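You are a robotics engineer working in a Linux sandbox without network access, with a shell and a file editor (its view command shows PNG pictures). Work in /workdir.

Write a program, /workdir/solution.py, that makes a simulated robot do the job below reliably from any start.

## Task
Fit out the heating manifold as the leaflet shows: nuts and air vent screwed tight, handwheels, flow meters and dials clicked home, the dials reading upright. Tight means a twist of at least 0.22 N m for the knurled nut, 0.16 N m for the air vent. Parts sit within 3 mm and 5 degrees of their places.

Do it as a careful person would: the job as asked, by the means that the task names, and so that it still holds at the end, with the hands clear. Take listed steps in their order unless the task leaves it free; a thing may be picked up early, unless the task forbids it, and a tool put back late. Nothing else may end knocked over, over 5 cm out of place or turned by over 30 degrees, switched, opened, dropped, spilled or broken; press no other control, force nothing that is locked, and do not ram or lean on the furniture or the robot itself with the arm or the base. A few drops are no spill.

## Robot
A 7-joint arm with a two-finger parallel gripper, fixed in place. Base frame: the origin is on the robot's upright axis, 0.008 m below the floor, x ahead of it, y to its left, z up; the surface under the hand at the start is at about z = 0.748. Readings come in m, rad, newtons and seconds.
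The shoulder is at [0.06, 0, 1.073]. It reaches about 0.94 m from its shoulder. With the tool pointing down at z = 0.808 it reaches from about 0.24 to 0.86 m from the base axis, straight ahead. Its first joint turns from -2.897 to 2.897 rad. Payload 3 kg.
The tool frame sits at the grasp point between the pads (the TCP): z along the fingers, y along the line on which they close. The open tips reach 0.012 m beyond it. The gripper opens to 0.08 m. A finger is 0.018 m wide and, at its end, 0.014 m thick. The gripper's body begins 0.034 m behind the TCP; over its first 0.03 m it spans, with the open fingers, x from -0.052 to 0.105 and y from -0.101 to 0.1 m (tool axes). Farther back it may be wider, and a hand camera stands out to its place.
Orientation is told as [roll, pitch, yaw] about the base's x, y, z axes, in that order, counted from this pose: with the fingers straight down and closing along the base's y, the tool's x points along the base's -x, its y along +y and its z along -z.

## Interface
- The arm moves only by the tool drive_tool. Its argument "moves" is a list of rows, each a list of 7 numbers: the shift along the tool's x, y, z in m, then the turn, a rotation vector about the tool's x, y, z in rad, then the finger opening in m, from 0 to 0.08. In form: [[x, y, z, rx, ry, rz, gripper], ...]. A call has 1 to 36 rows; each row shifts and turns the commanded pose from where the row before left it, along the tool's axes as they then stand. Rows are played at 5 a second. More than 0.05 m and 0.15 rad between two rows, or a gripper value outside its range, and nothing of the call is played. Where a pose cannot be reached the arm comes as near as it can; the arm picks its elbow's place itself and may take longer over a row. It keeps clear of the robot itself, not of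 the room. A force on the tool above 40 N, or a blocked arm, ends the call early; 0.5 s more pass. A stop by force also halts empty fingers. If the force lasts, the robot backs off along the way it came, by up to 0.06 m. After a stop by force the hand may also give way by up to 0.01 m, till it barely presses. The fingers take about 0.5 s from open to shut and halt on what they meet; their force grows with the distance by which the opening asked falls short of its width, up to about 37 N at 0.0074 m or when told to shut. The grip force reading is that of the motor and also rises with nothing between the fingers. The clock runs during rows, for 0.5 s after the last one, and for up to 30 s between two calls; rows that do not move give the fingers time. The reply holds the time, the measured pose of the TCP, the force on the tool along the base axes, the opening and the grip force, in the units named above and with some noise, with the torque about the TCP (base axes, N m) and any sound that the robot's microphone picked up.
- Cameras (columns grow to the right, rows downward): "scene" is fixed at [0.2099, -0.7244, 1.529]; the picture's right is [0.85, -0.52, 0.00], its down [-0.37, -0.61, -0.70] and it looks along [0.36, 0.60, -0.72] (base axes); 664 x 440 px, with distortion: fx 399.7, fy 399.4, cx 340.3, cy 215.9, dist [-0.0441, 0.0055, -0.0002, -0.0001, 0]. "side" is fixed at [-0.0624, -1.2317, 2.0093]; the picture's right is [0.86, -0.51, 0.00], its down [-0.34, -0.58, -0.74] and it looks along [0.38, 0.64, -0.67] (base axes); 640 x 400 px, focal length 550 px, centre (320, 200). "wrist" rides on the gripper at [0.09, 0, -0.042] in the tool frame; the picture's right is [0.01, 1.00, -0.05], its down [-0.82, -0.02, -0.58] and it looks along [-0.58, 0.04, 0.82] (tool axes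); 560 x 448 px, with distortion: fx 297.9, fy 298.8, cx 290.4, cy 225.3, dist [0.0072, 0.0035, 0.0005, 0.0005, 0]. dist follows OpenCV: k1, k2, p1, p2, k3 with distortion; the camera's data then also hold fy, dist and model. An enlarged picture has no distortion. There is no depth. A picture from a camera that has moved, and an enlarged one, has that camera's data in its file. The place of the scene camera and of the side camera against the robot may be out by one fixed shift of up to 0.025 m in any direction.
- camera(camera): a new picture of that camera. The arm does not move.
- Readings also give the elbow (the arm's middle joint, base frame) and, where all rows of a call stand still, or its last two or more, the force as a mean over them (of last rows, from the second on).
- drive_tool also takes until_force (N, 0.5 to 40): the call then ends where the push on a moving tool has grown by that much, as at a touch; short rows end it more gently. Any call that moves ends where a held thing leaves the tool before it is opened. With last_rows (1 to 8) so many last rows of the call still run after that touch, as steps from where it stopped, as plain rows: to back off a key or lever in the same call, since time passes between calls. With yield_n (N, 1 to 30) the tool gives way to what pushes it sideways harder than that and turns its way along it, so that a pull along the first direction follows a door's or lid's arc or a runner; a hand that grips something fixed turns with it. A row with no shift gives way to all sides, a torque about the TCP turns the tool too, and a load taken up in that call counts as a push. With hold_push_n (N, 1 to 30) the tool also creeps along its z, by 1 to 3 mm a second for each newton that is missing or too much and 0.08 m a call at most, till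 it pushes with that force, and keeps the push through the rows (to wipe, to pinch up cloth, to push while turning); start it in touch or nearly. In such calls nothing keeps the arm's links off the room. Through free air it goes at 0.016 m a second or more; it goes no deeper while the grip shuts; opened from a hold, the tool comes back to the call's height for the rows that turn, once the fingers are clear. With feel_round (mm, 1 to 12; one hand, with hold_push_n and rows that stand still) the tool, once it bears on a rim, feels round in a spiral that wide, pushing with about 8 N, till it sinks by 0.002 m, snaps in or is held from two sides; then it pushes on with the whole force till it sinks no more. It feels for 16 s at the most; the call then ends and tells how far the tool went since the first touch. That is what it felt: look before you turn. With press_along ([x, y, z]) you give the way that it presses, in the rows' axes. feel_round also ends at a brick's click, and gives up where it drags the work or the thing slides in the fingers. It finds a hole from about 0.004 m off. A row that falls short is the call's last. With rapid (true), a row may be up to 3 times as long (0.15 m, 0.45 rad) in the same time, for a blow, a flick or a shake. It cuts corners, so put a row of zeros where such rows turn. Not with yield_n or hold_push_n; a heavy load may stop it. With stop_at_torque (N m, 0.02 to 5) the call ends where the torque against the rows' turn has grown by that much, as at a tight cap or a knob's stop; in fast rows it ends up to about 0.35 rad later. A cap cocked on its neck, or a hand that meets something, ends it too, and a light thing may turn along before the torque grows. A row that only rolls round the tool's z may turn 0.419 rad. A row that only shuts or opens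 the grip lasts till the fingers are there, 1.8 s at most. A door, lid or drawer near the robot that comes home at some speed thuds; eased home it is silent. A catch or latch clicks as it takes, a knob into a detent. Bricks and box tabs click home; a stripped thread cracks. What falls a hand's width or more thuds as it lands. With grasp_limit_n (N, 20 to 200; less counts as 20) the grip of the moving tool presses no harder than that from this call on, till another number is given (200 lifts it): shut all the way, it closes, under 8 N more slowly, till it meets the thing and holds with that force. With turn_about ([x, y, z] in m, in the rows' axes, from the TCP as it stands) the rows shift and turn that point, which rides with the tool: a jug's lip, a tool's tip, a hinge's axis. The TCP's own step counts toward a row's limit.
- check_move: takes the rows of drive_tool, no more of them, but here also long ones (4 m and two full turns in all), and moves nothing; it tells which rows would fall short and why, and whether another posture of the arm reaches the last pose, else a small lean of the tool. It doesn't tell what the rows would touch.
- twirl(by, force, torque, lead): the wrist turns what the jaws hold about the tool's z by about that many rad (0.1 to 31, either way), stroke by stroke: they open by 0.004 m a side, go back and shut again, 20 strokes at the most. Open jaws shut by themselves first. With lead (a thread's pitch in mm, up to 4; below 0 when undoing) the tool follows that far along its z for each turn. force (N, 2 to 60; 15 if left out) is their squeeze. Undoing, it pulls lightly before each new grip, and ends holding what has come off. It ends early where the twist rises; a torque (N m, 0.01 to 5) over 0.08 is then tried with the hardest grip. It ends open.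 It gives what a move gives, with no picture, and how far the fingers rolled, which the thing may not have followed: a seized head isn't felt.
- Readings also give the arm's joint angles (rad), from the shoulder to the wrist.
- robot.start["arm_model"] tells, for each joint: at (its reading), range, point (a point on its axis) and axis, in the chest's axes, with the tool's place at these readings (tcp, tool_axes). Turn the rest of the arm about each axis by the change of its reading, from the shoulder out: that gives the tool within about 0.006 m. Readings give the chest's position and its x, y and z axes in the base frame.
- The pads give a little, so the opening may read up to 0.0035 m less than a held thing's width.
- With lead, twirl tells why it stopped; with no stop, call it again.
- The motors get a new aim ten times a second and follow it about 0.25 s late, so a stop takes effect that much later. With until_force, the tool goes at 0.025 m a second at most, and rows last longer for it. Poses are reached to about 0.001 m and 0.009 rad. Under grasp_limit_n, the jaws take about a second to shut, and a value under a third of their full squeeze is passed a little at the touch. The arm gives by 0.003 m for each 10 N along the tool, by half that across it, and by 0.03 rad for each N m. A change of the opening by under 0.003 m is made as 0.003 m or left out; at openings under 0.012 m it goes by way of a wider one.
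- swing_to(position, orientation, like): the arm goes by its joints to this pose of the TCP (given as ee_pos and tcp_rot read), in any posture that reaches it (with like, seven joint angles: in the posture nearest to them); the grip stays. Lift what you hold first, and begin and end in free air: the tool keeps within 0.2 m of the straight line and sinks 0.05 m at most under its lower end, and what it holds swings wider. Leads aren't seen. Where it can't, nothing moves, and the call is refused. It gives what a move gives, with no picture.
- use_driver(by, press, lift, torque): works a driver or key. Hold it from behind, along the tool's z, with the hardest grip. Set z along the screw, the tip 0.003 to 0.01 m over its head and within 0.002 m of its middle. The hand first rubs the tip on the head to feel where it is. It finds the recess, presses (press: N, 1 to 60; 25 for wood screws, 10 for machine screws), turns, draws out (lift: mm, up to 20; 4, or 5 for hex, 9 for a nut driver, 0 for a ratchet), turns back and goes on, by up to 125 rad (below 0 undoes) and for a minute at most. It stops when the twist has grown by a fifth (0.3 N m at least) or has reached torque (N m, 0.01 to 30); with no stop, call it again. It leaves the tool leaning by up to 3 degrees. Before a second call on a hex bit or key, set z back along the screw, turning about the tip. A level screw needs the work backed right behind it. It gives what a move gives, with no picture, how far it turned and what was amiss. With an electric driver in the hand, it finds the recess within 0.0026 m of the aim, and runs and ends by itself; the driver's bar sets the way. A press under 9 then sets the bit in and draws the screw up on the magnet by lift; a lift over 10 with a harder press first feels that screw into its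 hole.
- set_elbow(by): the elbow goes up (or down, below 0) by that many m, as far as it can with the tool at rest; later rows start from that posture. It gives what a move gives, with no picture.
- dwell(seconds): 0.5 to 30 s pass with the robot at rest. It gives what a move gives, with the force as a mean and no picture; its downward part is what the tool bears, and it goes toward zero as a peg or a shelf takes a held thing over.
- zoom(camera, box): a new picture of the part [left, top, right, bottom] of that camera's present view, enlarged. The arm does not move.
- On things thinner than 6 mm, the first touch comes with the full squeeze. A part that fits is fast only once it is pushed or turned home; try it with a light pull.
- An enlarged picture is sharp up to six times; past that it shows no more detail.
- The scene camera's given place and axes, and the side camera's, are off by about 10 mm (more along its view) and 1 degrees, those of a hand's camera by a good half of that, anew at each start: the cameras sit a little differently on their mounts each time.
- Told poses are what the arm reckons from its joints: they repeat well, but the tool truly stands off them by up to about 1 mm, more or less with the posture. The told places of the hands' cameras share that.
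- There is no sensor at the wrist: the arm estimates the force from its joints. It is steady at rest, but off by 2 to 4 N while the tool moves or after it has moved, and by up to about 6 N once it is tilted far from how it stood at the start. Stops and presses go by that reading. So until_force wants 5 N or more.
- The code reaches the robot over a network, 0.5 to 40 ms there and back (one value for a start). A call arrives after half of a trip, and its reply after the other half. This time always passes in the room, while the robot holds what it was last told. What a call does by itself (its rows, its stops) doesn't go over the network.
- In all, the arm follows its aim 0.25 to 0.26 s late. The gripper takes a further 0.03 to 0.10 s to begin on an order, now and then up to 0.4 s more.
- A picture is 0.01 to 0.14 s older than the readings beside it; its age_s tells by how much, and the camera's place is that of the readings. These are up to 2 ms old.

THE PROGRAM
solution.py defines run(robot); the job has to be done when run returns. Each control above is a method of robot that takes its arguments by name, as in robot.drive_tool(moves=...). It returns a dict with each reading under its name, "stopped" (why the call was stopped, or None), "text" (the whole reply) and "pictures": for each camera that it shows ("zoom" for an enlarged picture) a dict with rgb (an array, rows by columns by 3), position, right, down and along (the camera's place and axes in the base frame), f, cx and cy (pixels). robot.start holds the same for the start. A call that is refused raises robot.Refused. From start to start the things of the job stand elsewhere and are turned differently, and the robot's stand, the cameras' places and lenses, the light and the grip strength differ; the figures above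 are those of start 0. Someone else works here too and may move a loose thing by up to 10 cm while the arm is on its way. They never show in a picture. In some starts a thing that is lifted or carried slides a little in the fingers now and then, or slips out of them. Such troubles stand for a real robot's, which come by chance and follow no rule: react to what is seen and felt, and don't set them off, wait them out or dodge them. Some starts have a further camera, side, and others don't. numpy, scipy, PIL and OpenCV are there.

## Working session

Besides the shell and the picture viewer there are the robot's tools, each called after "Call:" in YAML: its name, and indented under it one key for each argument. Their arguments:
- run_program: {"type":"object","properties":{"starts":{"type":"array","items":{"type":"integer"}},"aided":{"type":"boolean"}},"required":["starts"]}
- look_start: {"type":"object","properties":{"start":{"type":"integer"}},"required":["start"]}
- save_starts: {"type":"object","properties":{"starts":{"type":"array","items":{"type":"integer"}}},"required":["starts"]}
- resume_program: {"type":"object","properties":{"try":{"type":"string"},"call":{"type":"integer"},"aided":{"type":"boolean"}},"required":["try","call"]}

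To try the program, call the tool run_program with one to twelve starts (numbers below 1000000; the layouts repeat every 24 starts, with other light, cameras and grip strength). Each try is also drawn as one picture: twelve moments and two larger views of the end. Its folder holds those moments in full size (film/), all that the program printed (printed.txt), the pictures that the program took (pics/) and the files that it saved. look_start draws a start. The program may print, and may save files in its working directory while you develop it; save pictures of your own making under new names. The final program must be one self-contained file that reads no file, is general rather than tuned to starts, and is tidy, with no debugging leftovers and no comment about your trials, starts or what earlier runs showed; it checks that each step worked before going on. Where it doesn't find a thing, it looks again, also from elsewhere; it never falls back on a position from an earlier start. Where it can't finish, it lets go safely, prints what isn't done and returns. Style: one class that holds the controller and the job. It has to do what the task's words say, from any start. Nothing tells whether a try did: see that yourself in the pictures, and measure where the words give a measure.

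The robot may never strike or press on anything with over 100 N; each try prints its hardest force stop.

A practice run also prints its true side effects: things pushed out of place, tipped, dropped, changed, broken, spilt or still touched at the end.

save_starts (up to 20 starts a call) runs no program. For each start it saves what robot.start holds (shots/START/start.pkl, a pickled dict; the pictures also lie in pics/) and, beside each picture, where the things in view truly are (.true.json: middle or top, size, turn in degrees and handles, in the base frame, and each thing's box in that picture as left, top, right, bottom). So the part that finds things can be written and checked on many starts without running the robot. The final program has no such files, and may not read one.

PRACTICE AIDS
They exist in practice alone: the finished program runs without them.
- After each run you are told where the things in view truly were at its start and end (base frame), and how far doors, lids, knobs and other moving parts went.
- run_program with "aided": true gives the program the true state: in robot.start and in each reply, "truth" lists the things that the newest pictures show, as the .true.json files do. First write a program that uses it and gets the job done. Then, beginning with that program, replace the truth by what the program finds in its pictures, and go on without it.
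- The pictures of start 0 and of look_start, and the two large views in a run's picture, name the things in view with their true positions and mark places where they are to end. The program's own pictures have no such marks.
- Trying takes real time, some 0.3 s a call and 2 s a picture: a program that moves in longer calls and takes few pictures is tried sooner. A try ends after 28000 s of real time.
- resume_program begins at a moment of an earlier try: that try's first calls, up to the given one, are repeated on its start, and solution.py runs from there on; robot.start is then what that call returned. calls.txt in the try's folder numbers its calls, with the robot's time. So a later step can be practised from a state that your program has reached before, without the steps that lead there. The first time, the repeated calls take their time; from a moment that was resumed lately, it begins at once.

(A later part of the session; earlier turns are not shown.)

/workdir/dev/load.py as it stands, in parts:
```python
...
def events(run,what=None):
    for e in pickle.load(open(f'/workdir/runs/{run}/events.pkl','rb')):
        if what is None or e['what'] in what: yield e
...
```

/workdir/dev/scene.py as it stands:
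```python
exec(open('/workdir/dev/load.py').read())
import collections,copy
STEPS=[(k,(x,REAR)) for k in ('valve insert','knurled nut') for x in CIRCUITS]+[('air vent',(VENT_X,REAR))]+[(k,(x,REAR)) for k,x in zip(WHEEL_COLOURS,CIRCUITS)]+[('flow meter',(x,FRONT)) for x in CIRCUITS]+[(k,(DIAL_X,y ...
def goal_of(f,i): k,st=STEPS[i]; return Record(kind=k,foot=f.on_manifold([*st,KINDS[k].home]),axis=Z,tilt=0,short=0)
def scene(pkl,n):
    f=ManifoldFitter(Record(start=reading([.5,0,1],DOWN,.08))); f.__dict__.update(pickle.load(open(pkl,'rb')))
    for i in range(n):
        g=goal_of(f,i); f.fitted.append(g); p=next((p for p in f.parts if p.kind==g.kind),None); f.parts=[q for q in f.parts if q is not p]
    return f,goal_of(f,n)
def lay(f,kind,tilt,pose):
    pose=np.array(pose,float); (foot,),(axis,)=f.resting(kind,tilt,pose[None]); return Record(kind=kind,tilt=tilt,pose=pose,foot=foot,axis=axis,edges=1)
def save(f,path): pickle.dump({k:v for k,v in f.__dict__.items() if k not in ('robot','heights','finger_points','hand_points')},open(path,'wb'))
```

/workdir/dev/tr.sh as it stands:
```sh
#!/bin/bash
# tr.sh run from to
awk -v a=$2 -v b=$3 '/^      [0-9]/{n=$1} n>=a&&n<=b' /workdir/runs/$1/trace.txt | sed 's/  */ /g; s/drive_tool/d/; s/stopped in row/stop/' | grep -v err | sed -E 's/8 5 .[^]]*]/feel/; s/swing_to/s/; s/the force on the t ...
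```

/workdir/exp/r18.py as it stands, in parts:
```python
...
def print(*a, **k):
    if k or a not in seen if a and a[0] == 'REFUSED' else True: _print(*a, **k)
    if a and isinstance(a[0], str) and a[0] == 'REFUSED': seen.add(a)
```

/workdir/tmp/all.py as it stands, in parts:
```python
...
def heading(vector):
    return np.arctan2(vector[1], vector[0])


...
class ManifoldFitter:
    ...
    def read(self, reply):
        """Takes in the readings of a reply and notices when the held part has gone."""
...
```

Call:
run_program:
  starts: [144,145,146,147,148,149,150,151,152,153,154,155]

```text
start 144: the program ran to its end; ended at 1120 s after 356 calls; force stops 0; side effects: none; picture: runs/054_start144/film.png
truly, at the start (base frame, m): valve insert middle [0.727, 0.046, 0.77], turned -150.0 degrees; valve insert middle [0.79, 0.072, 0.77], turned 141.0 degrees; valve insert middle [0.605, 0.261, 0.77], turned 123.0 degrees; knurled nut middle [0.798, 0.294, 0.755], turned 23.0 degrees; knurled nut middle [0.504, 0.197, 0.755], turned 8.0 degrees; knurled nut middle [0.847, 0.111, 0.755], turned 170.0 degrees; blue handwheel middle [0.561, -0.478, 0.759], turned -93.0 degrees; green handwheel middle [0.578, -0.319, 0.759], turned -96.0 degrees; yellow handwheel middle [0.548, -0.397, 0.759], turned -95.0 degrees; flow meter middle [0.472, -0.283, 0.759], turned 150.0 degrees; flow meter middle [0.744, -0.178, 0.759], turned 139.0 degrees; flow meter middle [0.475, -0.503, 0.759], turned 11.0 degrees; pressure gauge middle [0.55, 0.108, 0.767], turned 68.0 degrees; dial thermometer middle [0.354, -0.475, 0.767], turned -15.0 degrees; air vent middle [0.486, -0.377, 0.764], turned -106.0 degrees
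truly, at the end (base frame, m): valve insert middle [0.649, -0.166, 0.831], turned -155.0 degrees; valve insert middle [0.655, -0.106, 0.831], turned 144.0 degrees; valve insert middle [0.663, -0.046, 0.831], turned -86.0 degrees; knurled nut middle [0.655, -0.106, 0.823], turned -5.0 degrees; knurled nut middle [0.662, -0.046, 0.823], turned 4.0 degrees; knurled nut middle [0.649, -0.165, 0.823], turned 175.0 degrees; blue handwheel middle [0.662, -0.046, 0.854], turned -98.0 degrees; green handwheel middle [0.655, -0.106, 0.854], turned 118.0 degrees; yellow handwheel middle [0.649, -0.165, 0.854], turned -27.0 degrees; flow meter middle [0.576, -0.097, 0.836], turned -161.0 degrees; flow meter middle [0.569, -0.156, 0.836], turned -93.0 degrees; flow meter middle [0.583, -0.037, 0.836], turned 101.0 degrees; pressure gauge middle [0.669, 0.016, 0.828], turned -97.0 degrees; dial thermometer middle [0.59, 0.025, 0.828], turned -96.0 degrees; air vent middle [0.642, -0.227, 0.836], turned 4.0 degrees; valve block middle [0.687, 0.196, 0.757], turned -110.0 degrees
|Vf|V|V|K|K+|K|As|B|Gf|Y|F|Fs|Fs|Pf|T fitted 15 t 1120 real 1286 cpu 116 yaw -96.8

start 145: the program ran to its end; ended at 1162 s after 370 calls; force stops 0; side effects: none; picture: runs/054_start145/film.png
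truly, at the start (base frame, m): valve insert middle [0.787, 0.322, 0.764], turned -65.0 degrees; valve insert middle [0.599, 0.378, 0.764], turned 126.0 degrees; valve insert middle [0.752, 0.378, 0.764], turned -39.0 degrees; knurled nut middle [0.773, 0.259, 0.75], turned 62.0 degrees; knurled nut middle [0.576, 0.551, 0.75], turned -128.0 degrees; knurled nut middle [0.489, 0.337, 0.75], turned -116.0 degrees; blue handwheel middle [0.492, -0.118, 0.753], turned -90.0 degrees; green handwheel middle [0.62, -0.113, 0.753], turned -105.0 degrees; yellow handwheel middle [0.587, -0.182, 0.753], turned -74.0 degrees; flow meter middle [0.882, -0.254, 0.753], turned 47.0 degrees; flow meter middle [0.809, 0.018, 0.753], turned -82.0 degrees; flow meter middle [0.886, -0.204, 0.753], turned -105.0 degrees; pressure gauge middle [0.773, 0.138, 0.761], turned 21.0 degrees; dial thermometer middle [0.54, -0.266, 0.761], turned 102.0 degrees; air vent middle [0.461, -0.246, 0.758], turned -92.0 degrees
truly, at the end (base frame, m): valve insert middle [0.668, 0.141, 0.821], turned -59.0 degrees; valve insert middle [0.674, 0.085, 0.821], turned -116.0 degrees; valve insert middle [0.661, 0.197, 0.821], turned -1.0 degrees; knurled nut middle [0.674, 0.085, 0.813], turned 114.0 degrees; knurled nut middle [0.668, 0.141, 0.813], turned -133.0 degrees; knurled nut middle [0.661, 0.197, 0.813], turned -130.0 degrees; blue handwheel middle [0.661, 0.197, 0.842], turned -163.0 degrees; green handwheel middle [0.668, 0.141, 0.842], turned -83.0 degrees; yellow handwheel middle [0.674, 0.085, 0.842], turned 4.0 degrees; flow meter middle [0.6, 0.076, 0.826], turned -170.0 degrees; flow meter middle [0.587, 0.188, 0.826], turned 129.0 degrees; flow meter middle [0.593, 0.132,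 0.826], turned -142.0 degrees; pressure gauge middle [0.655, 0.255, 0.818], turned -83.0 degrees; dial thermometer middle [0.58, 0.246, 0.818], turned -84.0 degrees; air vent middle [0.681, 0.027, 0.825], turned -64.0 degrees; valve block middle [0.67, 0.51, 0.766], turned -78.0 degrees
REFUSED swing_to it found no way there; nothing moved
|Vf|V|V|K|K|K+|As|B|Gf|Y|F|Fs|Fsf|P|T fitted 15 t 1162 real 1348 cpu 110 yaw -83.5

start 146: the program ran to its end; ended at 1144 s after 382 calls; force stops 0; side effects: none; picture: runs/054_start146/film.png
truly, at the start (base frame, m): valve insert middle [0.646, 0.242, 0.761], turned -124.0 degrees; valve insert middle [0.831, 0.191, 0.761], turned 76.0 degrees; valve insert middle [0.839, 0.281, 0.761], turned 36.0 degrees; knurled nut middle [0.629, -0.188, 0.744], turned 9.0 degrees; knurled nut middle [0.511, 0.086, 0.744], turned 93.0 degrees; knurled nut middle [0.628, 0.391, 0.744], turned -176.0 degrees; blue handwheel middle [0.765, 0.141, 0.748], turned -59.0 degrees; green handwheel middle [0.639, -0.26, 0.748], turned -90.0 degrees; yellow handwheel middle [0.656, -0.348, 0.748], turned -66.0 degrees; flow meter middle [0.849, -0.35, 0.749], turned -36.0 degrees; flow meter middle [0.57, -0.334, 0.749], turned -153.0 degrees; flow meter middle [0.536, -0.443, 0.749], turned 1.0 degrees; pressure gauge middle [0.562, 0.289, 0.757], turned -63.0 degrees; dial thermometer middle [0.863, -0.239, 0.757], turned -174.0 degrees; air vent middle [0.506, -0.229, 0.753], turned -106.0 degrees
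truly, at the end (base frame, m): valve insert middle [0.707, 0.043, 0.824], turned -129.0 degrees; valve insert middle [0.703, 0.106, 0.824], turned -126.0 degrees; knurled nut middle [0.707, 0.043, 0.816], turned -33.0 degrees; knurled nut middle [0.711, -0.02, 0.816], turned 117.0 degrees; knurled nut middle [0.703, 0.107, 0.816], turned -15.0 degrees; blue handwheel middle [0.703, 0.107, 0.849], turned 128.0 degrees; green handwheel middle [0.707, 0.043, 0.849], turned -136.0 degrees; yellow handwheel middle [0.711, -0.02, 0.849], turned -67.0 degrees; flow meter middle [0.627, -0.025, 0.83], turned 173.0 degrees; flow meter middle [0.623, 0.038, 0.83], turned -47.0 degrees; flow meter middle [0.619, 0.101, 0.83], turned 133.0 degrees; pressure gauge middle [0.699, 0.172, 0.821], turned -86.0 degrees; dial thermometer middle [0.615, 0.167, 0.821], turned -86.0 degrees; air vent middle [0.715, -0.085, 0.829], turned -55.0 degrees; valve block middle [0.737, 0.385, 0.746], turned -77.0 degrees; leaflet middle [0.973, 0.042, 0.871], turned -87.0 degrees
REFUSED swing_to it found no way there; nothing moved
|V|V|V|K|K|K|As|Bs|G|Y|Ff|F|Fss|P|T fitted 15 t 1144 real 1265 cpu 118 yaw -86.5

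start 147: the program ran to its end; ended at 1804 s after 589 calls; force stops 0; side effects: none; picture: runs/054_start147/film.png
truly, at the start (base frame, m): valve insert middle [0.337, 0.813, 0.768], turned -133.0 degrees; valve insert middle [0.277, 0.443, 0.768], turned 141.0 degrees; valve insert middle [0.512, 0.653, 0.768], turned -135.0 degrees; knurled nut middle [0.599, 0.567, 0.752], turned 74.0 degrees; knurled nut middle [0.721, 0.199, 0.752], turned -39.0 degrees; knurled nut middle [0.193, 0.574, 0.752], turned 4.0 degrees; blue handwheel middle [0.177, 0.702, 0.756], turned -50.0 degrees; green handwheel middle [0.722, 0.115, 0.756], turned -14.0 degrees; yellow handwheel middle [0.687, 0.259, 0.756], turned -45.0 degrees; flow meter middle [0.72, 0.457, 0.756], turned 34.0 degrees; flow meter middle [0.901, 0.085, 0.756], turned -7.0 degrees; flow meter middle [0.773, -0.025, 0.756], turned -42.0 degrees; pressure gauge middle [0.468, 0.763, 0.765], turned -168.0 degrees; dial thermometer middle [0.455, 0.344, 0.765], turned -11.0 degrees; air vent middle [0.644, 0.187, 0.761], turned 31.0 degrees
truly, at the end (base frame, m): valve insert middle [0.622, 0.402, 0.831], turned -75.0 degrees; valve insert middle [0.535, 0.489, 0.831], turned -169.0 degrees; valve insert middle [0.578, 0.445, 0.831], turned -120.0 degrees; knurled nut middle [0.622, 0.402, 0.823], turned 64.0 degrees; knurled nut middle [0.534, 0.489, 0.823], turned -59.0 degrees; knurled nut middle [0.578, 0.445, 0.823], turned 133.0 degrees; blue handwheel middle [0.534, 0.489, 0.855], turned -44.0 degrees; green handwheel middle [0.578, 0.445, 0.855], turned 31.0 degrees; yellow handwheel middle [0.622, 0.402, 0.855], turned 56.0 degrees; flow meter middle [0.476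, 0.431, 0.836], turned 77.0 degrees; flow meter middle [0.564, 0.343, 0.836], turned -79.0 degrees; flow meter middle [0.52, 0.387, 0.836], turned -143.0 degrees; pressure gauge middle [0.489, 0.535, 0.828], turned -46.0 degrees; dial thermometer middle [0.43, 0.476, 0.828], turned -45.0 degrees; air vent middle [0.668, 0.356, 0.835], turned 137.0 degrees; valve block middle [0.324, 0.693, 0.754], turned -64.0 degrees
trouble 174 the fingers did not close on the knurled nut
survey 194 2 {'pre': 1}
survey 254 2 {'pre': 1}
trouble 372 the yellow handwheel is not where it was thought to be
|V|Vf|V(slip 84)ss|K|K|Ks(slip 234)(slip 262)+|As|B|G|Ys|F|Ff|Fs(slip 486)f|Psf|T fitted 15 t 1804 real 1967 cpu 360 yaw -45.0

start 148: the program ran to its end; ended at 1166 s after 399 calls; force stops 0; side effects: none; picture: runs/054_start148/film.png
truly, at the start (base frame, m): valve insert middle [0.836, 0.417, 0.756], turned -88.0 degrees; valve insert middle [0.736, 0.138, 0.756], turned 135.0 degrees; valve insert middle [0.581, 0.413, 0.756], turned -106.0 degrees; knurled nut middle [0.488, 0.004, 0.741], turned 179.0 degrees; knurled nut middle [0.473, -0.073, 0.741], turned -3.0 degrees; knurled nut middle [0.731, 0.247, 0.741], turned -53.0 degrees; blue handwheel middle [0.609, -0.162, 0.745], turned -97.0 degrees; green handwheel middle [0.57, -0.217, 0.745], turned -101.0 degrees; yellow handwheel middle [0.587, 0.356, 0.745], turned -110.0 degrees; flow meter middle [0.836, -0.255, 0.745], turned -91.0 degrees; flow meter middle [0.512, -0.14, 0.745], turned -114.0 degrees; flow meter middle [0.745, -0.052, 0.745], turned 99.0 degrees; pressure gauge middle [0.502, 0.161, 0.753], turned -50.0 degrees; dial thermometer middle [0.44, -0.283, 0.753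], turned -4.0 degrees; air vent middle [0.425, -0.169, 0.749], turned -140.0 degrees; meter block middle [0.723, -0.209, 0.743], turned -61.0 degrees
truly, at the end (base frame, m): valve insert middle [0.661, 0.052, 0.814], turned 44.0 degrees; valve insert middle [0.663, 0.11, 0.814], turned -40.0 degrees; valve insert middle [0.664, 0.168, 0.814], turned -78.0 degrees; knurled nut middle [0.664, 0.168, 0.807], turned -40.0 degrees; knurled nut middle [0.663, 0.11, 0.807], turned 166.0 degrees; knurled nut middle [0.661, 0.052, 0.807], turned -120.0 degrees; blue handwheel middle [0.664, 0.168, 0.837], turned -81.0 degrees; green handwheel middle [0.663, 0.11, 0.837], turned -56.0 degrees; yellow handwheel middle [0.661, 0.052, 0.837], turned -99.0 degrees; flow meter middle [0.584, 0.054, 0.82], turned -110.0 degrees; flow meter middle [0.587, 0.17, 0.82], turned 150.0 degrees; flow meter middle [0.585, 0.112, 0.82], turned -90.0 degrees; pressure gauge middle [0.666, 0.228, 0.812], turned -91.0 degrees; dial thermometer middle [0.588, 0.23, 0.812], turned -91.0 degrees; air vent middle [0.66, -0.008, 0.819], turned -156.0 degrees; valve block middle [0.692, 0.46, 0.743], turned -116.0 degrees
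survey 44 2 {'flo': 1}
trouble 163 the arm found no free way
|V|V|V|K|K|Ks|Asss|B|G|Y|F|Fs|Fs|P|T fitted 15 t 1166 real 1320 cpu 141 yaw -91.4

start 149: the program ran to its end; ended at 1337 s after 471 calls; force stops 0; side effects: none; picture: runs/054_start149/film.png
truly, at the start (base frame, m): valve insert middle [0.612, 0.554, 0.77], turned -56.0 degrees; valve insert middle [0.803, 0.135, 0.77], turned 119.0 degrees; valve insert middle [0.525, 0.519, 0.77], turned -139.0 degrees; knurled nut middle [0.574, 0.45, 0.754], turned 59.0 degrees; knurled nut middle [0.761, 0.292, 0.754], turned -74.0 degrees; knurled nut middle [0.439, 0.309, 0.754], turned 49.0 degrees; blue handwheel middle [0.622, -0.149, 0.757], turned -100.0 degrees; green handwheel middle [0.531, -0.141, 0.757], turned -63.0 degrees; yellow handwheel middle [0.554, -0.211, 0.757], turned -102.0 degrees; flow meter middle [0.702, -0.232, 0.758], turned 42.0 degrees; flow meter middle [0.61, -0.342, 0.758], turned 87.0 degrees; flow meter middle [0.87, -0.096, 0.758], turned -107.0 degrees; pressure gauge middle [0.502, 0.234, 0.766], turned -91.0 degrees; dial thermometer middle [0.467, -0.065, 0.766], turned -123.0 degrees; air vent middle [0.87, -0.303, 0.763], turned -14.0 degrees
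truly, at the end (base frame, m): valve insert middle [0.676, 0.159, 0.832], turned 96.0 degrees; valve insert middle [0.683, 0.098, 0.832], turned 135.0 degrees; valve insert middle [0.689, 0.036, 0.832], turned 117.0 degrees; knurled nut middle [0.676, 0.159, 0.824], turned 151.0 degrees; knurled nut middle [0.689, 0.036, 0.824], turned 9.0 degrees; knurled nut middle [0.683, 0.097, 0.824], turned -49.0 degrees; blue handwheel middle [0.676, 0.159, 0.856], turned -173.0 degrees; green handwheel middle [0.683, 0.098, 0.856], turned -97.0 degrees; yellow handwheel middle [0.689, 0.036, 0.856], turned -103.0 degrees; flow meter middle [0.6, 0.089, 0.838], turned -103.0 degrees; flow meter middle [0.594, 0.151, 0.838], turned 154.0 degrees; flow meter middle [0.606, 0.027, 0.838], turned -100.0 degrees; pressure gauge middle [0.67, 0.223, 0.829], turned -85.0 degrees; dial thermometer middle [0.587, 0.215, 0.829], turned -84.0 degrees; air vent middle [0.695, -0.028, 0.837], turned 103.0 degrees; valve block middle [0.653, 0.412, 0.755], turned -119.0 degrees
|V(slip 52)(slip 82)|V|V|K|K+|K|As|Bf|G|Yf|F(slip 301)(slip 330)|F|Fsf|P|T fitted 15 t 1337 real 1486 cpu 211 yaw -84.1

start 150: the program ran to its end; ended at 1297 s after 455 calls; force stops 0; side effects: none; picture: runs/054_start150/film.png
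truly, at the start (base frame, m): valve insert middle [0.813, 0.237, 0.772], turned 93.0 degrees; valve insert middle [0.669, 0.349, 0.772], turned -107.0 degrees; valve insert middle [0.609, 0.413, 0.772], turned -165.0 degrees; knurled nut middle [0.816, 0.343, 0.757], turned 2.0 degrees; knurled nut middle [0.519, 0.168, 0.757], turned -41.0 degrees; knurled nut middle [0.693, -0.162, 0.757], turned -43.0 degrees; blue handwheel middle [0.531, 0.307, 0.76], turned -69.0 degrees; green handwheel middle [0.7, -0.112, 0.76], turned -81.0 degrees; yellow handwheel middle [0.713, -0.281, 0.76], turned -53.0 degrees; flow meter middle [0.611, -0.334, 0.761], turned 29.0 degrees; flow meter middle [0.682, -0.344, 0.761], turned -74.0 degrees; flow meter middle [0.622, -0.184, 0.761], turned -50.0 degrees; pressure gauge middle [0.827, 0.439, 0.769], turned 129.0 degrees; dial thermometer middle [0.645, -0.411, 0.769], turned -146.0 degrees; air vent middle [0.864, -0.321, 0.765], turned -73.0 degrees; meter block middle [0.789, -0.207, 0.774], turned -86.0 degrees
truly, at the end (base frame, m): valve insert middle [0.746, 0.038, 0.83], turned 109.0 degrees; valve insert middle [0.739, 0.154, 0.83], turned -57.0 degrees; valve insert middle [0.743, 0.095, 0.83], turned -161.0 degrees; knurled nut middle [0.747, 0.037, 0.823], turned -62.0 degrees; knurled nut middle [0.739, 0.154, 0.823], turned 53.0 degrees; knurled nut middle [0.743, 0.096, 0.823], turned 88.0 degrees; blue handwheel middle [0.739, 0.154, 0.853], turned -164.0 degrees; green handwheel middle [0.743, 0.096, 0.853], turned 72.0 degrees; yellow handwheel middle [0.747, 0.037, 0.853], turned -120.0 degrees; flow meter middle [0.662, 0.149, 0.836], turned 135.0 degrees; flow meter middle [0.669, 0.032, 0.836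], turned -84.0 degrees; flow meter middle [0.665, 0.091, 0.836], turned -121.0 degrees; pressure gauge middle [0.735, 0.214, 0.828], turned -86.0 degrees; dial thermometer middle [0.658, 0.209, 0.828], turned -86.0 degrees; air vent middle [0.751, -0.023, 0.835], turned 60.0 degrees; valve block middle [0.729, 0.366, 0.758], turned -70.0 degrees
survey 193 2 {'air': -1}
trouble 193 no air vent was found that the fingers can get at
REFUSED swing_to it found no way there; nothing moved
REFUSED swing_to it found no way there; nothing moved
|V|V|V|K+|K|Ks|A(slip 173)ss|B|Gs|Y|F|Ff|Ff|Ps|T fitted 15 t 1297 real 1417 cpu 144 yaw -86.5

start 151: the program ran to its end; ended at 1073 s after 361 calls; force stops 0; side effects: none; picture: runs/054_start151/film.png
truly, at the start (base frame, m): valve insert middle [0.715, 0.433, 0.758], turned -28.0 degrees; valve insert middle [0.344, 0.417, 0.758], turned -123.0 degrees; valve insert middle [0.402, 0.424, 0.758], turned -129.0 degrees; knurled nut middle [0.407, 0.362, 0.743], turned -3.0 degrees; knurled nut middle [0.748, 0.333, 0.743], turned -160.0 degrees; knurled nut middle [0.439, -0.105, 0.743], turned 132.0 degrees; blue handwheel middle [0.499, 0.523, 0.746], turned -88.0 degrees; green handwheel middle [0.487, -0.045, 0.746], turned -45.0 degrees; yellow handwheel middle [0.547, -0.101, 0.746], turned -86.0 degrees; flow meter middle [0.481, -0.272, 0.747], turned -74.0 degrees; flow meter middle [0.758, 0.003, 0.747], turned 105.0 degrees; flow meter middle [0.781, -0.103, 0.747], turned -43.0 degrees; pressure gauge middle [0.749, 0.259, 0.755], turned -92.0 degrees; dial thermometer middle [0.724, 0.135, 0.755], turned 95.0 degrees; air vent middle [0.759, -0.304, 0.751], turned 106.0 degrees
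truly, at the end (base frame, m): valve insert middle [0.631, 0.106, 0.817], turned -33.0 degrees; valve insert middle [0.626, 0.164, 0.817], turned -128.0 degrees; valve insert middle [0.62, 0.223, 0.817], turned -91.0 degrees; knurled nut middle [0.621, 0.223, 0.81], turned -123.0 degrees; knurled nut middle [0.631, 0.106, 0.81], turned 77.0 degrees; knurled nut middle [0.626, 0.164, 0.81], turned 63.0 degrees; blue handwheel middle [0.621, 0.223, 0.84], turned -37.0 degrees; green handwheel middle [0.626, 0.164, 0.84], turned -79.0 degrees; yellow handwheel middle [0.631, 0.106, 0.84], turned -75.0 degrees; flow meter middle [0.542, 0.216, 0.822], turned 156.0 degrees; flow meter middle [0.552, 0.099, 0.822], turned -126.0 degrees; flow meter middle [0.547, 0.158, 0.822], turned 176.0 degrees; pressure gauge middle [0.615, 0.284, 0.814], turned -85.0 degrees; dial thermometer middle [0.537, 0.277, 0.814], turned -85.0 degrees; air vent middle [0.636, 0.045, 0.822], turned -93.0 degrees; valve block middle [0.602, 0.523, 0.744], turned -60.0 degrees
|Vf|V|Vf|K|K|K|As|B|G|Yf|F|Fs|Fs|P|T fitted 15 t 1073 real 1191 cpu 93 yaw -85.0

start 152: the program ran to its end; ended at 1130 s after 361 calls; force stops 0; side effects: none; picture: runs/054_start152/film.png
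truly, at the start (base frame, m): valve insert middle [0.619, -0.129, 0.767], turned 115.0 degrees; valve insert middle [0.683, 0.054, 0.767], turned -70.0 degrees; valve insert middle [0.84, -0.271, 0.767], turned -72.0 degrees; knurled nut middle [0.884, -0.037, 0.752], turned -41.0 degrees; knurled nut middle [0.767, -0.338, 0.752], turned -29.0 degrees; knurled nut middle [0.671, -0.116, 0.752], turned -153.0 degrees; blue handwheel middle [0.168, -0.558, 0.756], turned -136.0 degrees; green handwheel middle [0.277, -0.573, 0.756], turned -109.0 degrees; yellow handwheel middle [0.323, -0.563, 0.756], turned -132.0 degrees; flow meter middle [0.15, -0.709, 0.756], turned 1.0 degrees; flow meter middle [0.242, -0.523, 0.756], turned 90.0 degrees; flow meter middle [0.223, -0.743, 0.756], turned 15.0 degrees; pressure gauge middle [0.545, -0.49, 0.764], turned 94.0 degrees; dial thermometer middle [0.124, -0.589, 0.764], turned 77.0 degrees; air vent middle [0.06, -0.658, 0.76], turned 136.0 degrees
truly, at the end (base frame, m): valve insert middle [0.566, -0.38, 0.823], turned 165.0 degrees; valve insert middle [0.526, -0.419, 0.823], turned -54.0 degrees; valve insert middle [0.485, -0.457, 0.823], turned -85.0 degrees; knurled nut middle [0.485, -0.458, 0.816], turned 61.0 degrees; knurled nut middle [0.526, -0.419, 0.816], turned -44.0 degrees; knurled nut middle [0.566, -0.38, 0.816], turned 111.0 degrees; blue handwheel middle [0.566, -0.38, 0.845], turned -63.0 degrees; green handwheel middle [0.526, -0.419, 0.845], turned -86.0 degrees; yellow handwheel middle [0.485, -0.458, 0.845], turned 58.0 degrees; flow meter middle [0.515, -0.326, 0.828], turned 129.0 degrees; flow meter middle [0.474, -0.364, 0.828], turned -177.0 degrees; flow meter middle [0.433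, -0.403, 0.828], turned -149.0 degrees; pressure gauge middle [0.609, -0.34, 0.821], turned -137.0 degrees; dial thermometer middle [0.557, -0.286, 0.822], turned -129.0 degrees; air vent middle [0.443, -0.498, 0.828], turned 125.0 degrees; valve block middle [0.814, -0.203, 0.754], turned 176.0 degrees
Stopped because the thermometer does not read upright. Not fitted: thermometer.
|V|V|Vf|K+|K|Ks|As|B|G|Ys|F|Ff|F|P|Tfff fitted 14 t 1130 real 1255 cpu 87 yaw -136.6

start 153: the program ran to its end; ended at 1298 s after 434 calls; force stops 1, the hardest at 40 N; side effects: none; picture: runs/054_start153/film.png
truly, at the start (base frame, m): valve insert middle [0.557, 0.21, 0.77], turned -68.0 degrees; valve insert middle [0.668, 0.26, 0.77], turned -30.0 degrees; valve insert middle [0.821, -0.01, 0.77], turned 90.0 degrees; knurled nut middle [0.493, -0.209, 0.756], turned -164.0 degrees; knurled nut middle [0.483, 0.103, 0.756], turned -51.0 degrees; knurled nut middle [0.604, 0.175, 0.756], turned -102.0 degrees; blue handwheel middle [0.606, -0.486, 0.759], turned -57.0 degrees; green handwheel middle [0.481, -0.354, 0.759], turned -79.0 degrees; yellow handwheel middle [0.55, -0.335, 0.759], turned -96.0 degrees; flow meter middle [0.766, -0.257, 0.759], turned 111.0 degrees; flow meter middle [0.809, -0.126, 0.759], turned 81.0 degrees; flow meter middle [0.778, -0.206, 0.759], turned -43.0 degrees; pressure gauge middle [0.736, 0.069, 0.767], turned -10.0 degrees; dial thermometer middle [0.414, -0.329, 0.767], turned -106.0 degrees; air vent middle [0.636, -0.628, 0.763], turned -85.0 degrees
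truly, at the end (base frame, m): valve insert middle [0.687, -0.082, 0.826], turned -29.0 degrees; valve insert middle [0.681, -0.137, 0.826], turned 0.0 degrees; valve insert middle [0.675, -0.192, 0.826], turned 95.0 degrees; knurled nut middle [0.681, -0.137, 0.818], turned 46.0 degrees; knurled nut middle [0.676, -0.192, 0.818], turned -162.0 degrees; knurled nut middle [0.687, -0.082, 0.818], turned 111.0 degrees; blue handwheel middle [0.687, -0.082, 0.847], turned 5.0 degrees; green handwheel middle [0.681, -0.137, 0.847], turned -124.0 degrees; yellow handwheel middle [0.676, -0.192, 0.847], turned -62.0 degrees; flow meter middle [0.614, -0.074, 0.83], turned 125.0 degrees; flow meter middle [0.608, -0.129, 0.83], turned -155.0 degrees; flow meter middle [0.602, -0.184, 0.83], turned -160.0 degrees; pressure gauge middle [0.693, -0.025, 0.823], turned -97.0 degrees; dial thermometer middle [0.62, -0.017, 0.823], turned -96.0 degrees; air vent middle [0.67, -0.249, 0.83], turned -161.0 degrees; valve block middle [0.791, 0.192, 0.757], turned -134.0 degrees
|V|V|Vf|K|K+|K|As|B|G|Y(slip 218)ss|Fsf|Fs|Fsf|P|Tf fitted 15 t 1298 real 1417 cpu 142 yaw -96.0

start 154: the program ran to its end; ended at 1240 s after 409 calls; force stops 0; side effects: none; picture: runs/054_start154/film.png
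truly, at the start (base frame, m): valve insert middle [0.493, 0.03, 0.759], turned 2.0 degrees; valve insert middle [0.519, 0.288, 0.759], turned -112.0 degrees; valve insert middle [0.551, 0.376, 0.759], turned 145.0 degrees; knurled nut middle [0.824, 0.324, 0.743], turned -134.0 degrees; knurled nut middle [0.433, 0.118, 0.743], turned -80.0 degrees; knurled nut middle [0.802, 0.134, 0.743], turned -167.0 degrees; blue handwheel middle [0.59, -0.476, 0.747], turned -98.0 degrees; green handwheel middle [0.577, -0.371, 0.747], turned -103.0 degrees; yellow handwheel middle [0.599, -0.287, 0.747], turned -128.0 degrees; flow meter middle [0.504, -0.244, 0.747], turned 128.0 degrees; flow meter middle [0.683, -0.563, 0.747], turned 151.0 degrees; flow meter middle [0.764, -0.227, 0.747], turned 43.0 degrees; pressure gauge middle [0.868, 0.218, 0.756], turned 171.0 degrees; dial thermometer middle [0.784, -0.075, 0.756], turned 169.0 degrees; air vent middle [0.516, -0.337, 0.752], turned -104.0 degrees
truly, at the end (base frame, m): valve insert middle [0.677, -0.153, 0.819], turned -15.0 degrees; valve insert middle [0.687, -0.034, 0.819], turned -84.0 degrees; valve insert middle [0.682, -0.094, 0.819], turned 149.0 degrees; knurled nut middle [0.677, -0.153, 0.811], turned 156.0 degrees; knurled nut middle [0.682, -0.093, 0.811], turned -29.0 degrees; knurled nut middle [0.687, -0.034, 0.811], turned -105.0 degrees; blue handwheel middle [0.687, -0.034, 0.842], turned -172.0 degrees; green handwheel middle [0.682, -0.093, 0.842], turned -57.0 degrees; yellow handwheel middle [0.677, -0.153, 0.842], turned -118.0 degrees; flow meter middle [0.603, -0.086, 0.824], turned -44.0 degrees; flow meter middle [0.608, -0.027, 0.824], turned -114.0 degrees; flow meter middle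 [0.598, -0.146, 0.824], turned -157.0 degrees; pressure gauge middle [0.693, 0.027, 0.816], turned -95.0 degrees; dial thermometer middle [0.614, 0.034, 0.816], turned -95.0 degrees; air vent middle [0.671, -0.214, 0.823], turned 74.0 degrees; valve block middle [0.715, 0.258, 0.745], turned -70.0 degrees
REFUSED swing_to it found no way there; nothing moved
|V|V|V|K|K|Ks|As|Bf|G|Ys|F|Ff|Fs|Ps|Tsf fitted 15 t 1240 real 1402 cpu 115 yaw -95.3

start 155: the program ran to its end; ended at 1299 s after 435 calls; force stops 1, the hardest at 40 N; side effects: none; picture: runs/054_start155/film.png
truly, at the start (base frame, m): valve insert middle [0.335, 0.834, 0.76], turned -82.0 degrees; valve insert middle [0.364, 0.772, 0.76], turned 140.0 degrees; valve insert middle [0.42, 0.324, 0.76], turned 55.0 degrees; knurled nut middle [0.603, 0.531, 0.745], turned 107.0 degrees; knurled nut middle [0.259, 0.53, 0.745], turned 162.0 degrees; knurled nut middle [0.343, 0.601, 0.745], turned -22.0 degrees; blue handwheel middle [0.771, 0.158, 0.748], turned -68.0 degrees; green handwheel middle [0.648, 0.284, 0.748], turned -77.0 degrees; yellow handwheel middle [0.698, 0.22, 0.748], turned -45.0 degrees; flow meter middle [0.549, 0.15, 0.749], turned -86.0 degrees; flow meter middle [0.62, 0.191, 0.749], turned -137.0 degrees; flow meter middle [0.757, 0.258, 0.748], turned 147.0 degrees; pressure gauge middle [0.138, 0.562, 0.757], turned 87.0 degrees; dial thermometer middle [0.644, 0.096, 0.757], turned 42.0 degrees; air vent middle [0.881, 0.109, 0.753], turned 49.0 degrees
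truly, at the end (base frame, m): valve insert middle [0.601, 0.43, 0.819], turned 10.0 degrees; valve insert middle [0.558, 0.47, 0.819], turned 123.0 degrees; valve insert middle [0.514, 0.51, 0.819], turned 76.0 degrees; knurled nut middle [0.602, 0.43, 0.812], turned -144.0 degrees; knurled nut middle [0.558, 0.47, 0.812], turned 153.0 degrees; knurled nut middle [0.515, 0.51, 0.812], turned -24.0 degrees; blue handwheel middle [0.515, 0.51, 0.842], turned -62.0 degrees; green handwheel middle [0.558, 0.47, 0.842], turned -47.0 degrees; yellow handwheel middle [0.602, 0.43, 0.842], turned -46.0 degrees; flow meter middle [0.461, 0.452, 0.825], turned 143.0 degrees; flow meter middle [0.505, 0.412, 0.825], turned -100.0 degrees; flow meter middle [0.548, 0.372, 0.825], turned -87.0 degrees; pressure gauge middle [0.47, 0.552, 0.817], turned -42.0 degrees; dial thermometer middle [0.416, 0.494, 0.817], turned -42.0 degrees; air vent middle [0.647, 0.388, 0.824], turned -44.0 degrees; valve block middle [0.378, 0.699, 0.746], turned 4.0 degrees
survey 44 2 {'the': 1}
REFUSED swing_to it found no way there; nothing moved
REFUSED swing_to it found no way there; nothing moved
trouble 329 the flow meter came down beside its seat
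REFUSED swing_to it found no way there; nothing moved
|V|V|V|K+|K|Ks|As|B|Gs|Yf|Ff|Ff|Ffs|Pf|T fitted 15 t 1299 real 1498 cpu 169 yaw -42.9
```

```bash
cd /workdir && dev/tr.sh 054_start152 340 362 230 | grep -v 'camera' | head -40; echo; dev/tr.sh 054_start148 150 165 170 | grep -v camera | tail -22
```

```text
 340 1075.5 zoom wrist [211, 82, 371, 210] >
 inspect thermometer 0 moved [1.3 0.7 0. ] e0.95 c6.5 1
 341 1078.2 d 7 [ 0.2 0.5 -103.5 0. 0. 0. ] > [ 172.6 -580.7 941.2] F [-1.6, 0.0, -1.2] Mz -0.12 o 0.0552 0.0 
 342 1081.2 s [-1.21, 0.3, -0.26, 2.04, 0.1, 0.81, -3.17] 0.01 > [ 125.7 -588.2 940.4] F [0.2, -0.5, 0.1] Mz 0.02 o 0.0552 0.1 
 343 1082.1 d 2 [0. 0. 0. 0. 0. 0.] > [ 125.7 -588.4 940.5] F [0.2, -0.7, 0.4] Mz 0.01 o 0.0552 0.0 
 344 1083.9 d 6 [-49.2 4.7 103.5 0. 0. 0. ] > [ 116.8 -540. 837.1] F [-3.4, -1.3, 0.9] Mz -0.08 o 0.0552 0.0 
 346 1083.9 zoom wrist [213, 80, 373, 208] >
 inspect thermometer 0 moved [-0.9 0.1 0. ] e1.00 c6.4 1
 plan thermometer [ 438.3 -122.9 0. ] room 5 pitch 0 level 34 to seat
 347 1086.6 d 6 [49. -3.8 0.2 0. 0. -0.9] > [ 124.7 -588. 837.4] F [-0.5, 0.1, -1.8] Mz -0.05 o 0.0552 0.0 
 348 1089.6 d 12 [ 0. 0. 59.6 0. 0. 0. ] 10 > [ 124.5 -589. 777.4] F [-0.6, 0.0, 1.0] Mz -0.13 o 0.0552 0.1 
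 349 1090.7 d 2 [0. 0. 0. 0. 0. 0.] > [ 124.3 -588.9 777.3] F [-1.5, 0.5, 0.6] Mz -0.01 o 0.0399 41.0 
 350 1093.0 d 9 [ 0.4 0.2 -163.3 0. 0. 0. ] > [ 124.6 -589. 941.1] F [0.8, -1.9, -2.1] Mz -0.13 o 0.0399 39.8 
 351 1100.1 s [-0.52, 0.24, 0.0, 2.12, 0.0, 0.79, 1.57] 0.02 > [ 557.1 -285.8 940.6] F [-0.8, -3.4, -0.5] Mz -0.12 o 0.0396 39.8 
 352 1101.9 d 6 [ 0. 0. 73. 0. 0. 0.] > [ 557. -285.8 867.5] F [0.1, 0.3, -0.3] Mz -0.05 o 0.0396 39.5 
 353 1103.2 d 4 [ 0. 0. 11.2 0. 0. 0. ] > [ 557. -285.8 856.5] F [-1.8, -1.9, 0.2] Mz -0.09 o 0.0396 39.9 
 354 1104.9 d 10 [ 0. 0. 23.3 0. 0. 0. ] 7 > [ 557.1 -285.7 849.4] F [-3.1, 0.4, -0.4] Mz -0.08 o 0.0396 39.7 stop 6: touch
 foot [-121.8 -39.9 77.4] True
 355 1110.7 d 5 [0. 0. 0. 0. 0. 0.] feel > [ 556.4 -285.8 845. ] F [0.0, -0.7, -1.0] Mz -0.04 o 0.0396 39.9 stop 5: it sank and bears again, or is held from t {'the tool went since the first touch': [-0.0007, -0.0003, -0.0045]}
 356 1115.7 d 5 [0. 0. 0. 0. 0. 0.] feel > [ 556. -285.6 844.2] F [-0.5, -1.0, 0.7] Mz -0.15 o 0.0396 39.6 stop 5: it sank and bears again, or is held from t {'the tool went since the first touch': [-0.0006, 0.0004, -0.0007]}
 357 1127.2 d 5 [0. 0. 0. 0. 0. 0.] feel > [ 557.1 -286.7 841.2] F [1.1, 0.3, 0.7] Mz -0.33 o 0.0396 40.2 stop 5: it sank and bears again, or is held from t {'the tool went since the first touch': [0.0009, -0.001, -0.003], 'heard'
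 feels 3 [-120.9 -39.4 68.6]
 358 1128.3 d 2 [0. 0. 0. 0. 0. 0.] > [ 557.1 -286.7 841.1] F [-0.2, -0.7, 0.9] Mz -0.08 o 0.0525 0.1 
 359 1130.2 d 7 [ -0.9 -0.6 -99.6 0. 0. 0. ] > [ 557.5 -287.5 940.9] F [-0.6, -0.6, -1.7] Mz -0.18 o 0.0525 0.0 
 361 1130.2 zoom wrist [219, 140, 379, 268] >

 150 476.9 d 20 [ 0.1 -0.3 4.7 0. 0. -2106.2] > [661. 52.3 813. ] F [1.7, 0.3, 0.4] Mz 0.09 o 0.0428 0.0 
 151 543.4 twirl 17.0 25 0.3 1.5 > [661.6 52.5 809.3] F [1.2, -0.4, 1.6] Mz 0.01 o 0.0473 0.0 q [0.4, 0.6, -0.3, 2.0, 0.3, 0.6, 1.6] {'fingers rolled': 17.0, 'strokes': 7
 152 549.5 d 28 [ 0. 0. -4.2 -4.5 0.3 -3000. ] > [661.3 52.8 813.3] F [1.3, 0.3, 1.0] Mz -0.01 o 0.0433 0.2 
 153 572.9 twirl 10.0 25 0.3 1.5 > [661.7 52.3 813.2] F [1.4, -0.1, 0.6] Mz -0.03 o 0.0462 0.1 q [0.2, 0.6, -0.1, 2.0, 0.1, 0.6, 0.4] the twist at the wrist rose to the t
 154 573.9 d 2 [0. 0. 0. 0. 0. 0.] > [661.8 52.3 813.2] F [1.4, -0.1, 0.7] Mz -0.04 o 0.0433 0.1 
 155 575.8 d 7 [ -0.1 0.1 -115.9 0. 0. 0. ] > [661.8 52.2 928.8] F [0.4, 0.5, 0.3] Mz -0.08 o 0.0433 0.0 
STEP 6 air vent (122, 40) after call 155 t 575.8
 156 582.7 s [-0.16, -0.16, -0.14, 2.68, -0.73, 0.73, -3.51] 0.01 > [ 432.4 -159.5 929.4] F [0.8, 1.6, 1.6] Mz -0.01 o 0.0433 0.1 
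 157 583.6 d 2 [0. 0. 0. 0. 0. 0.] > [ 432.4 -159.5 929.4] F [0.8, 1.7, 1.8] Mz -0.01 o 0.0433 0.1 
 158 585.4 d 6 [-13. -35.3 94.7 0. 0. 0. ] > [ 391.6 -179.5 838. ] F [-0.9, 2.1, 2.1] Mz 0.03 o 0.0433 0.0 
 inspect air vent 90 moved [-0.6 -0.5 -0.1] e1.20 c3.2 9
 plan air vent [ 314.6 -220.3 16. ] room 4 pitch 25 level 40 to (0, 0)
 160 588.0 d 5 [ 42.4 10.1 -11.9 0.7 -0.6 1.8] > [ 432. -159.7 838. ] F [-0.6, 0.8, 0.1] Mz -0.01 o 0.0433 0.1 
 161 591.7 d 16 [ 25.7 -21.5 70.6 0. 0. 0. ] 10 > [ 431.8 -160. 759.6] F [-0.5, 1.5, 2.4] Mz -0.04 o 0.0433 0.1 
 162 593.4 d 2 [0. 0. 0. 0. 0. 0.] > [ 431.8 -159.9 759.6] F [-0.5, 1.5, 1.9] Mz 0.06 o 0.0296 42.3 
 163 595.9 d 10 [ -56. 46.9 -153. 0. 0. 0. ] > [ 431.4 -159.8 929.1] F [0.1, 0.3, -1.1] Mz 0.03 o 0.0296 43.0 
 TROUBLE the arm found no free way [ 286. -192.9 201.9]
 164 599.1 s [1.13, 0.27, -0.27, 2.07, -0.14, 1.21, -2.85] 0.06 > [407.6 357.4 929.5] F [1.0, 1.2, -1.2] Mz -0.06 o 0.0296 42.8 
 165 601.4 d 9 [ 44.3 -37.2 121.8 0. 0. 0. ] > [408.2 356.7 794.3] F [0.0, 0.6, -0.1] Mz 0.03 o 0.0296 42.9 
```

```bash
cd /workdir && grep -E '^ +357 ' runs/054_start152/trace.txt | rev | cut -c1-40 | rev; cat > tmp/t1.py <<'E'
exec(open('/workdir/dev/scene.py').read())
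run='054_start152'; E=list(events(run))[-3:]
for e in E: s=e['state']; print(e['what'],e['pic']['n'],'tool yaw %.1f'%np.degrees(heading(s['axes'][:,0])),s['sounds'])
F=sorted(glob.glob(f'runs/{run}/pics/*.png'),key=lambda f:int(os.path.basename(f).split('_')[0]))[-3:]
I=[cv2.imread(f) for f in F]; cv2.imwrite('tmp/a.png',np.hstack([cv2.resize(i,(450,360)) for i in I]))
f,_=scene(f'runs/{run}/end.pkl',0); save(f,'tmp/s152.pkl')
E
python tmp/t1.py; ls exp; grep -l "pull" exp/* | head
```

```text
inspect 339 tool yaw -176.0 snap
inspect 345 tool yaw -86.1 snap
set_upright 360 tool yaw 62.9 snap
ax.py
base.py
c.py
collect.py
e1.py
e2.py
e3.py
e4.py
e5.py
kin.py
m0.py
r15.py
r18.py
side.py
skew.py
stuck.py
tw.py
x1.py
x10.py
x11.py
x2.py
x3.py
x4.py
x9.pybash: rev: command not found
bash: rev: command not found
```

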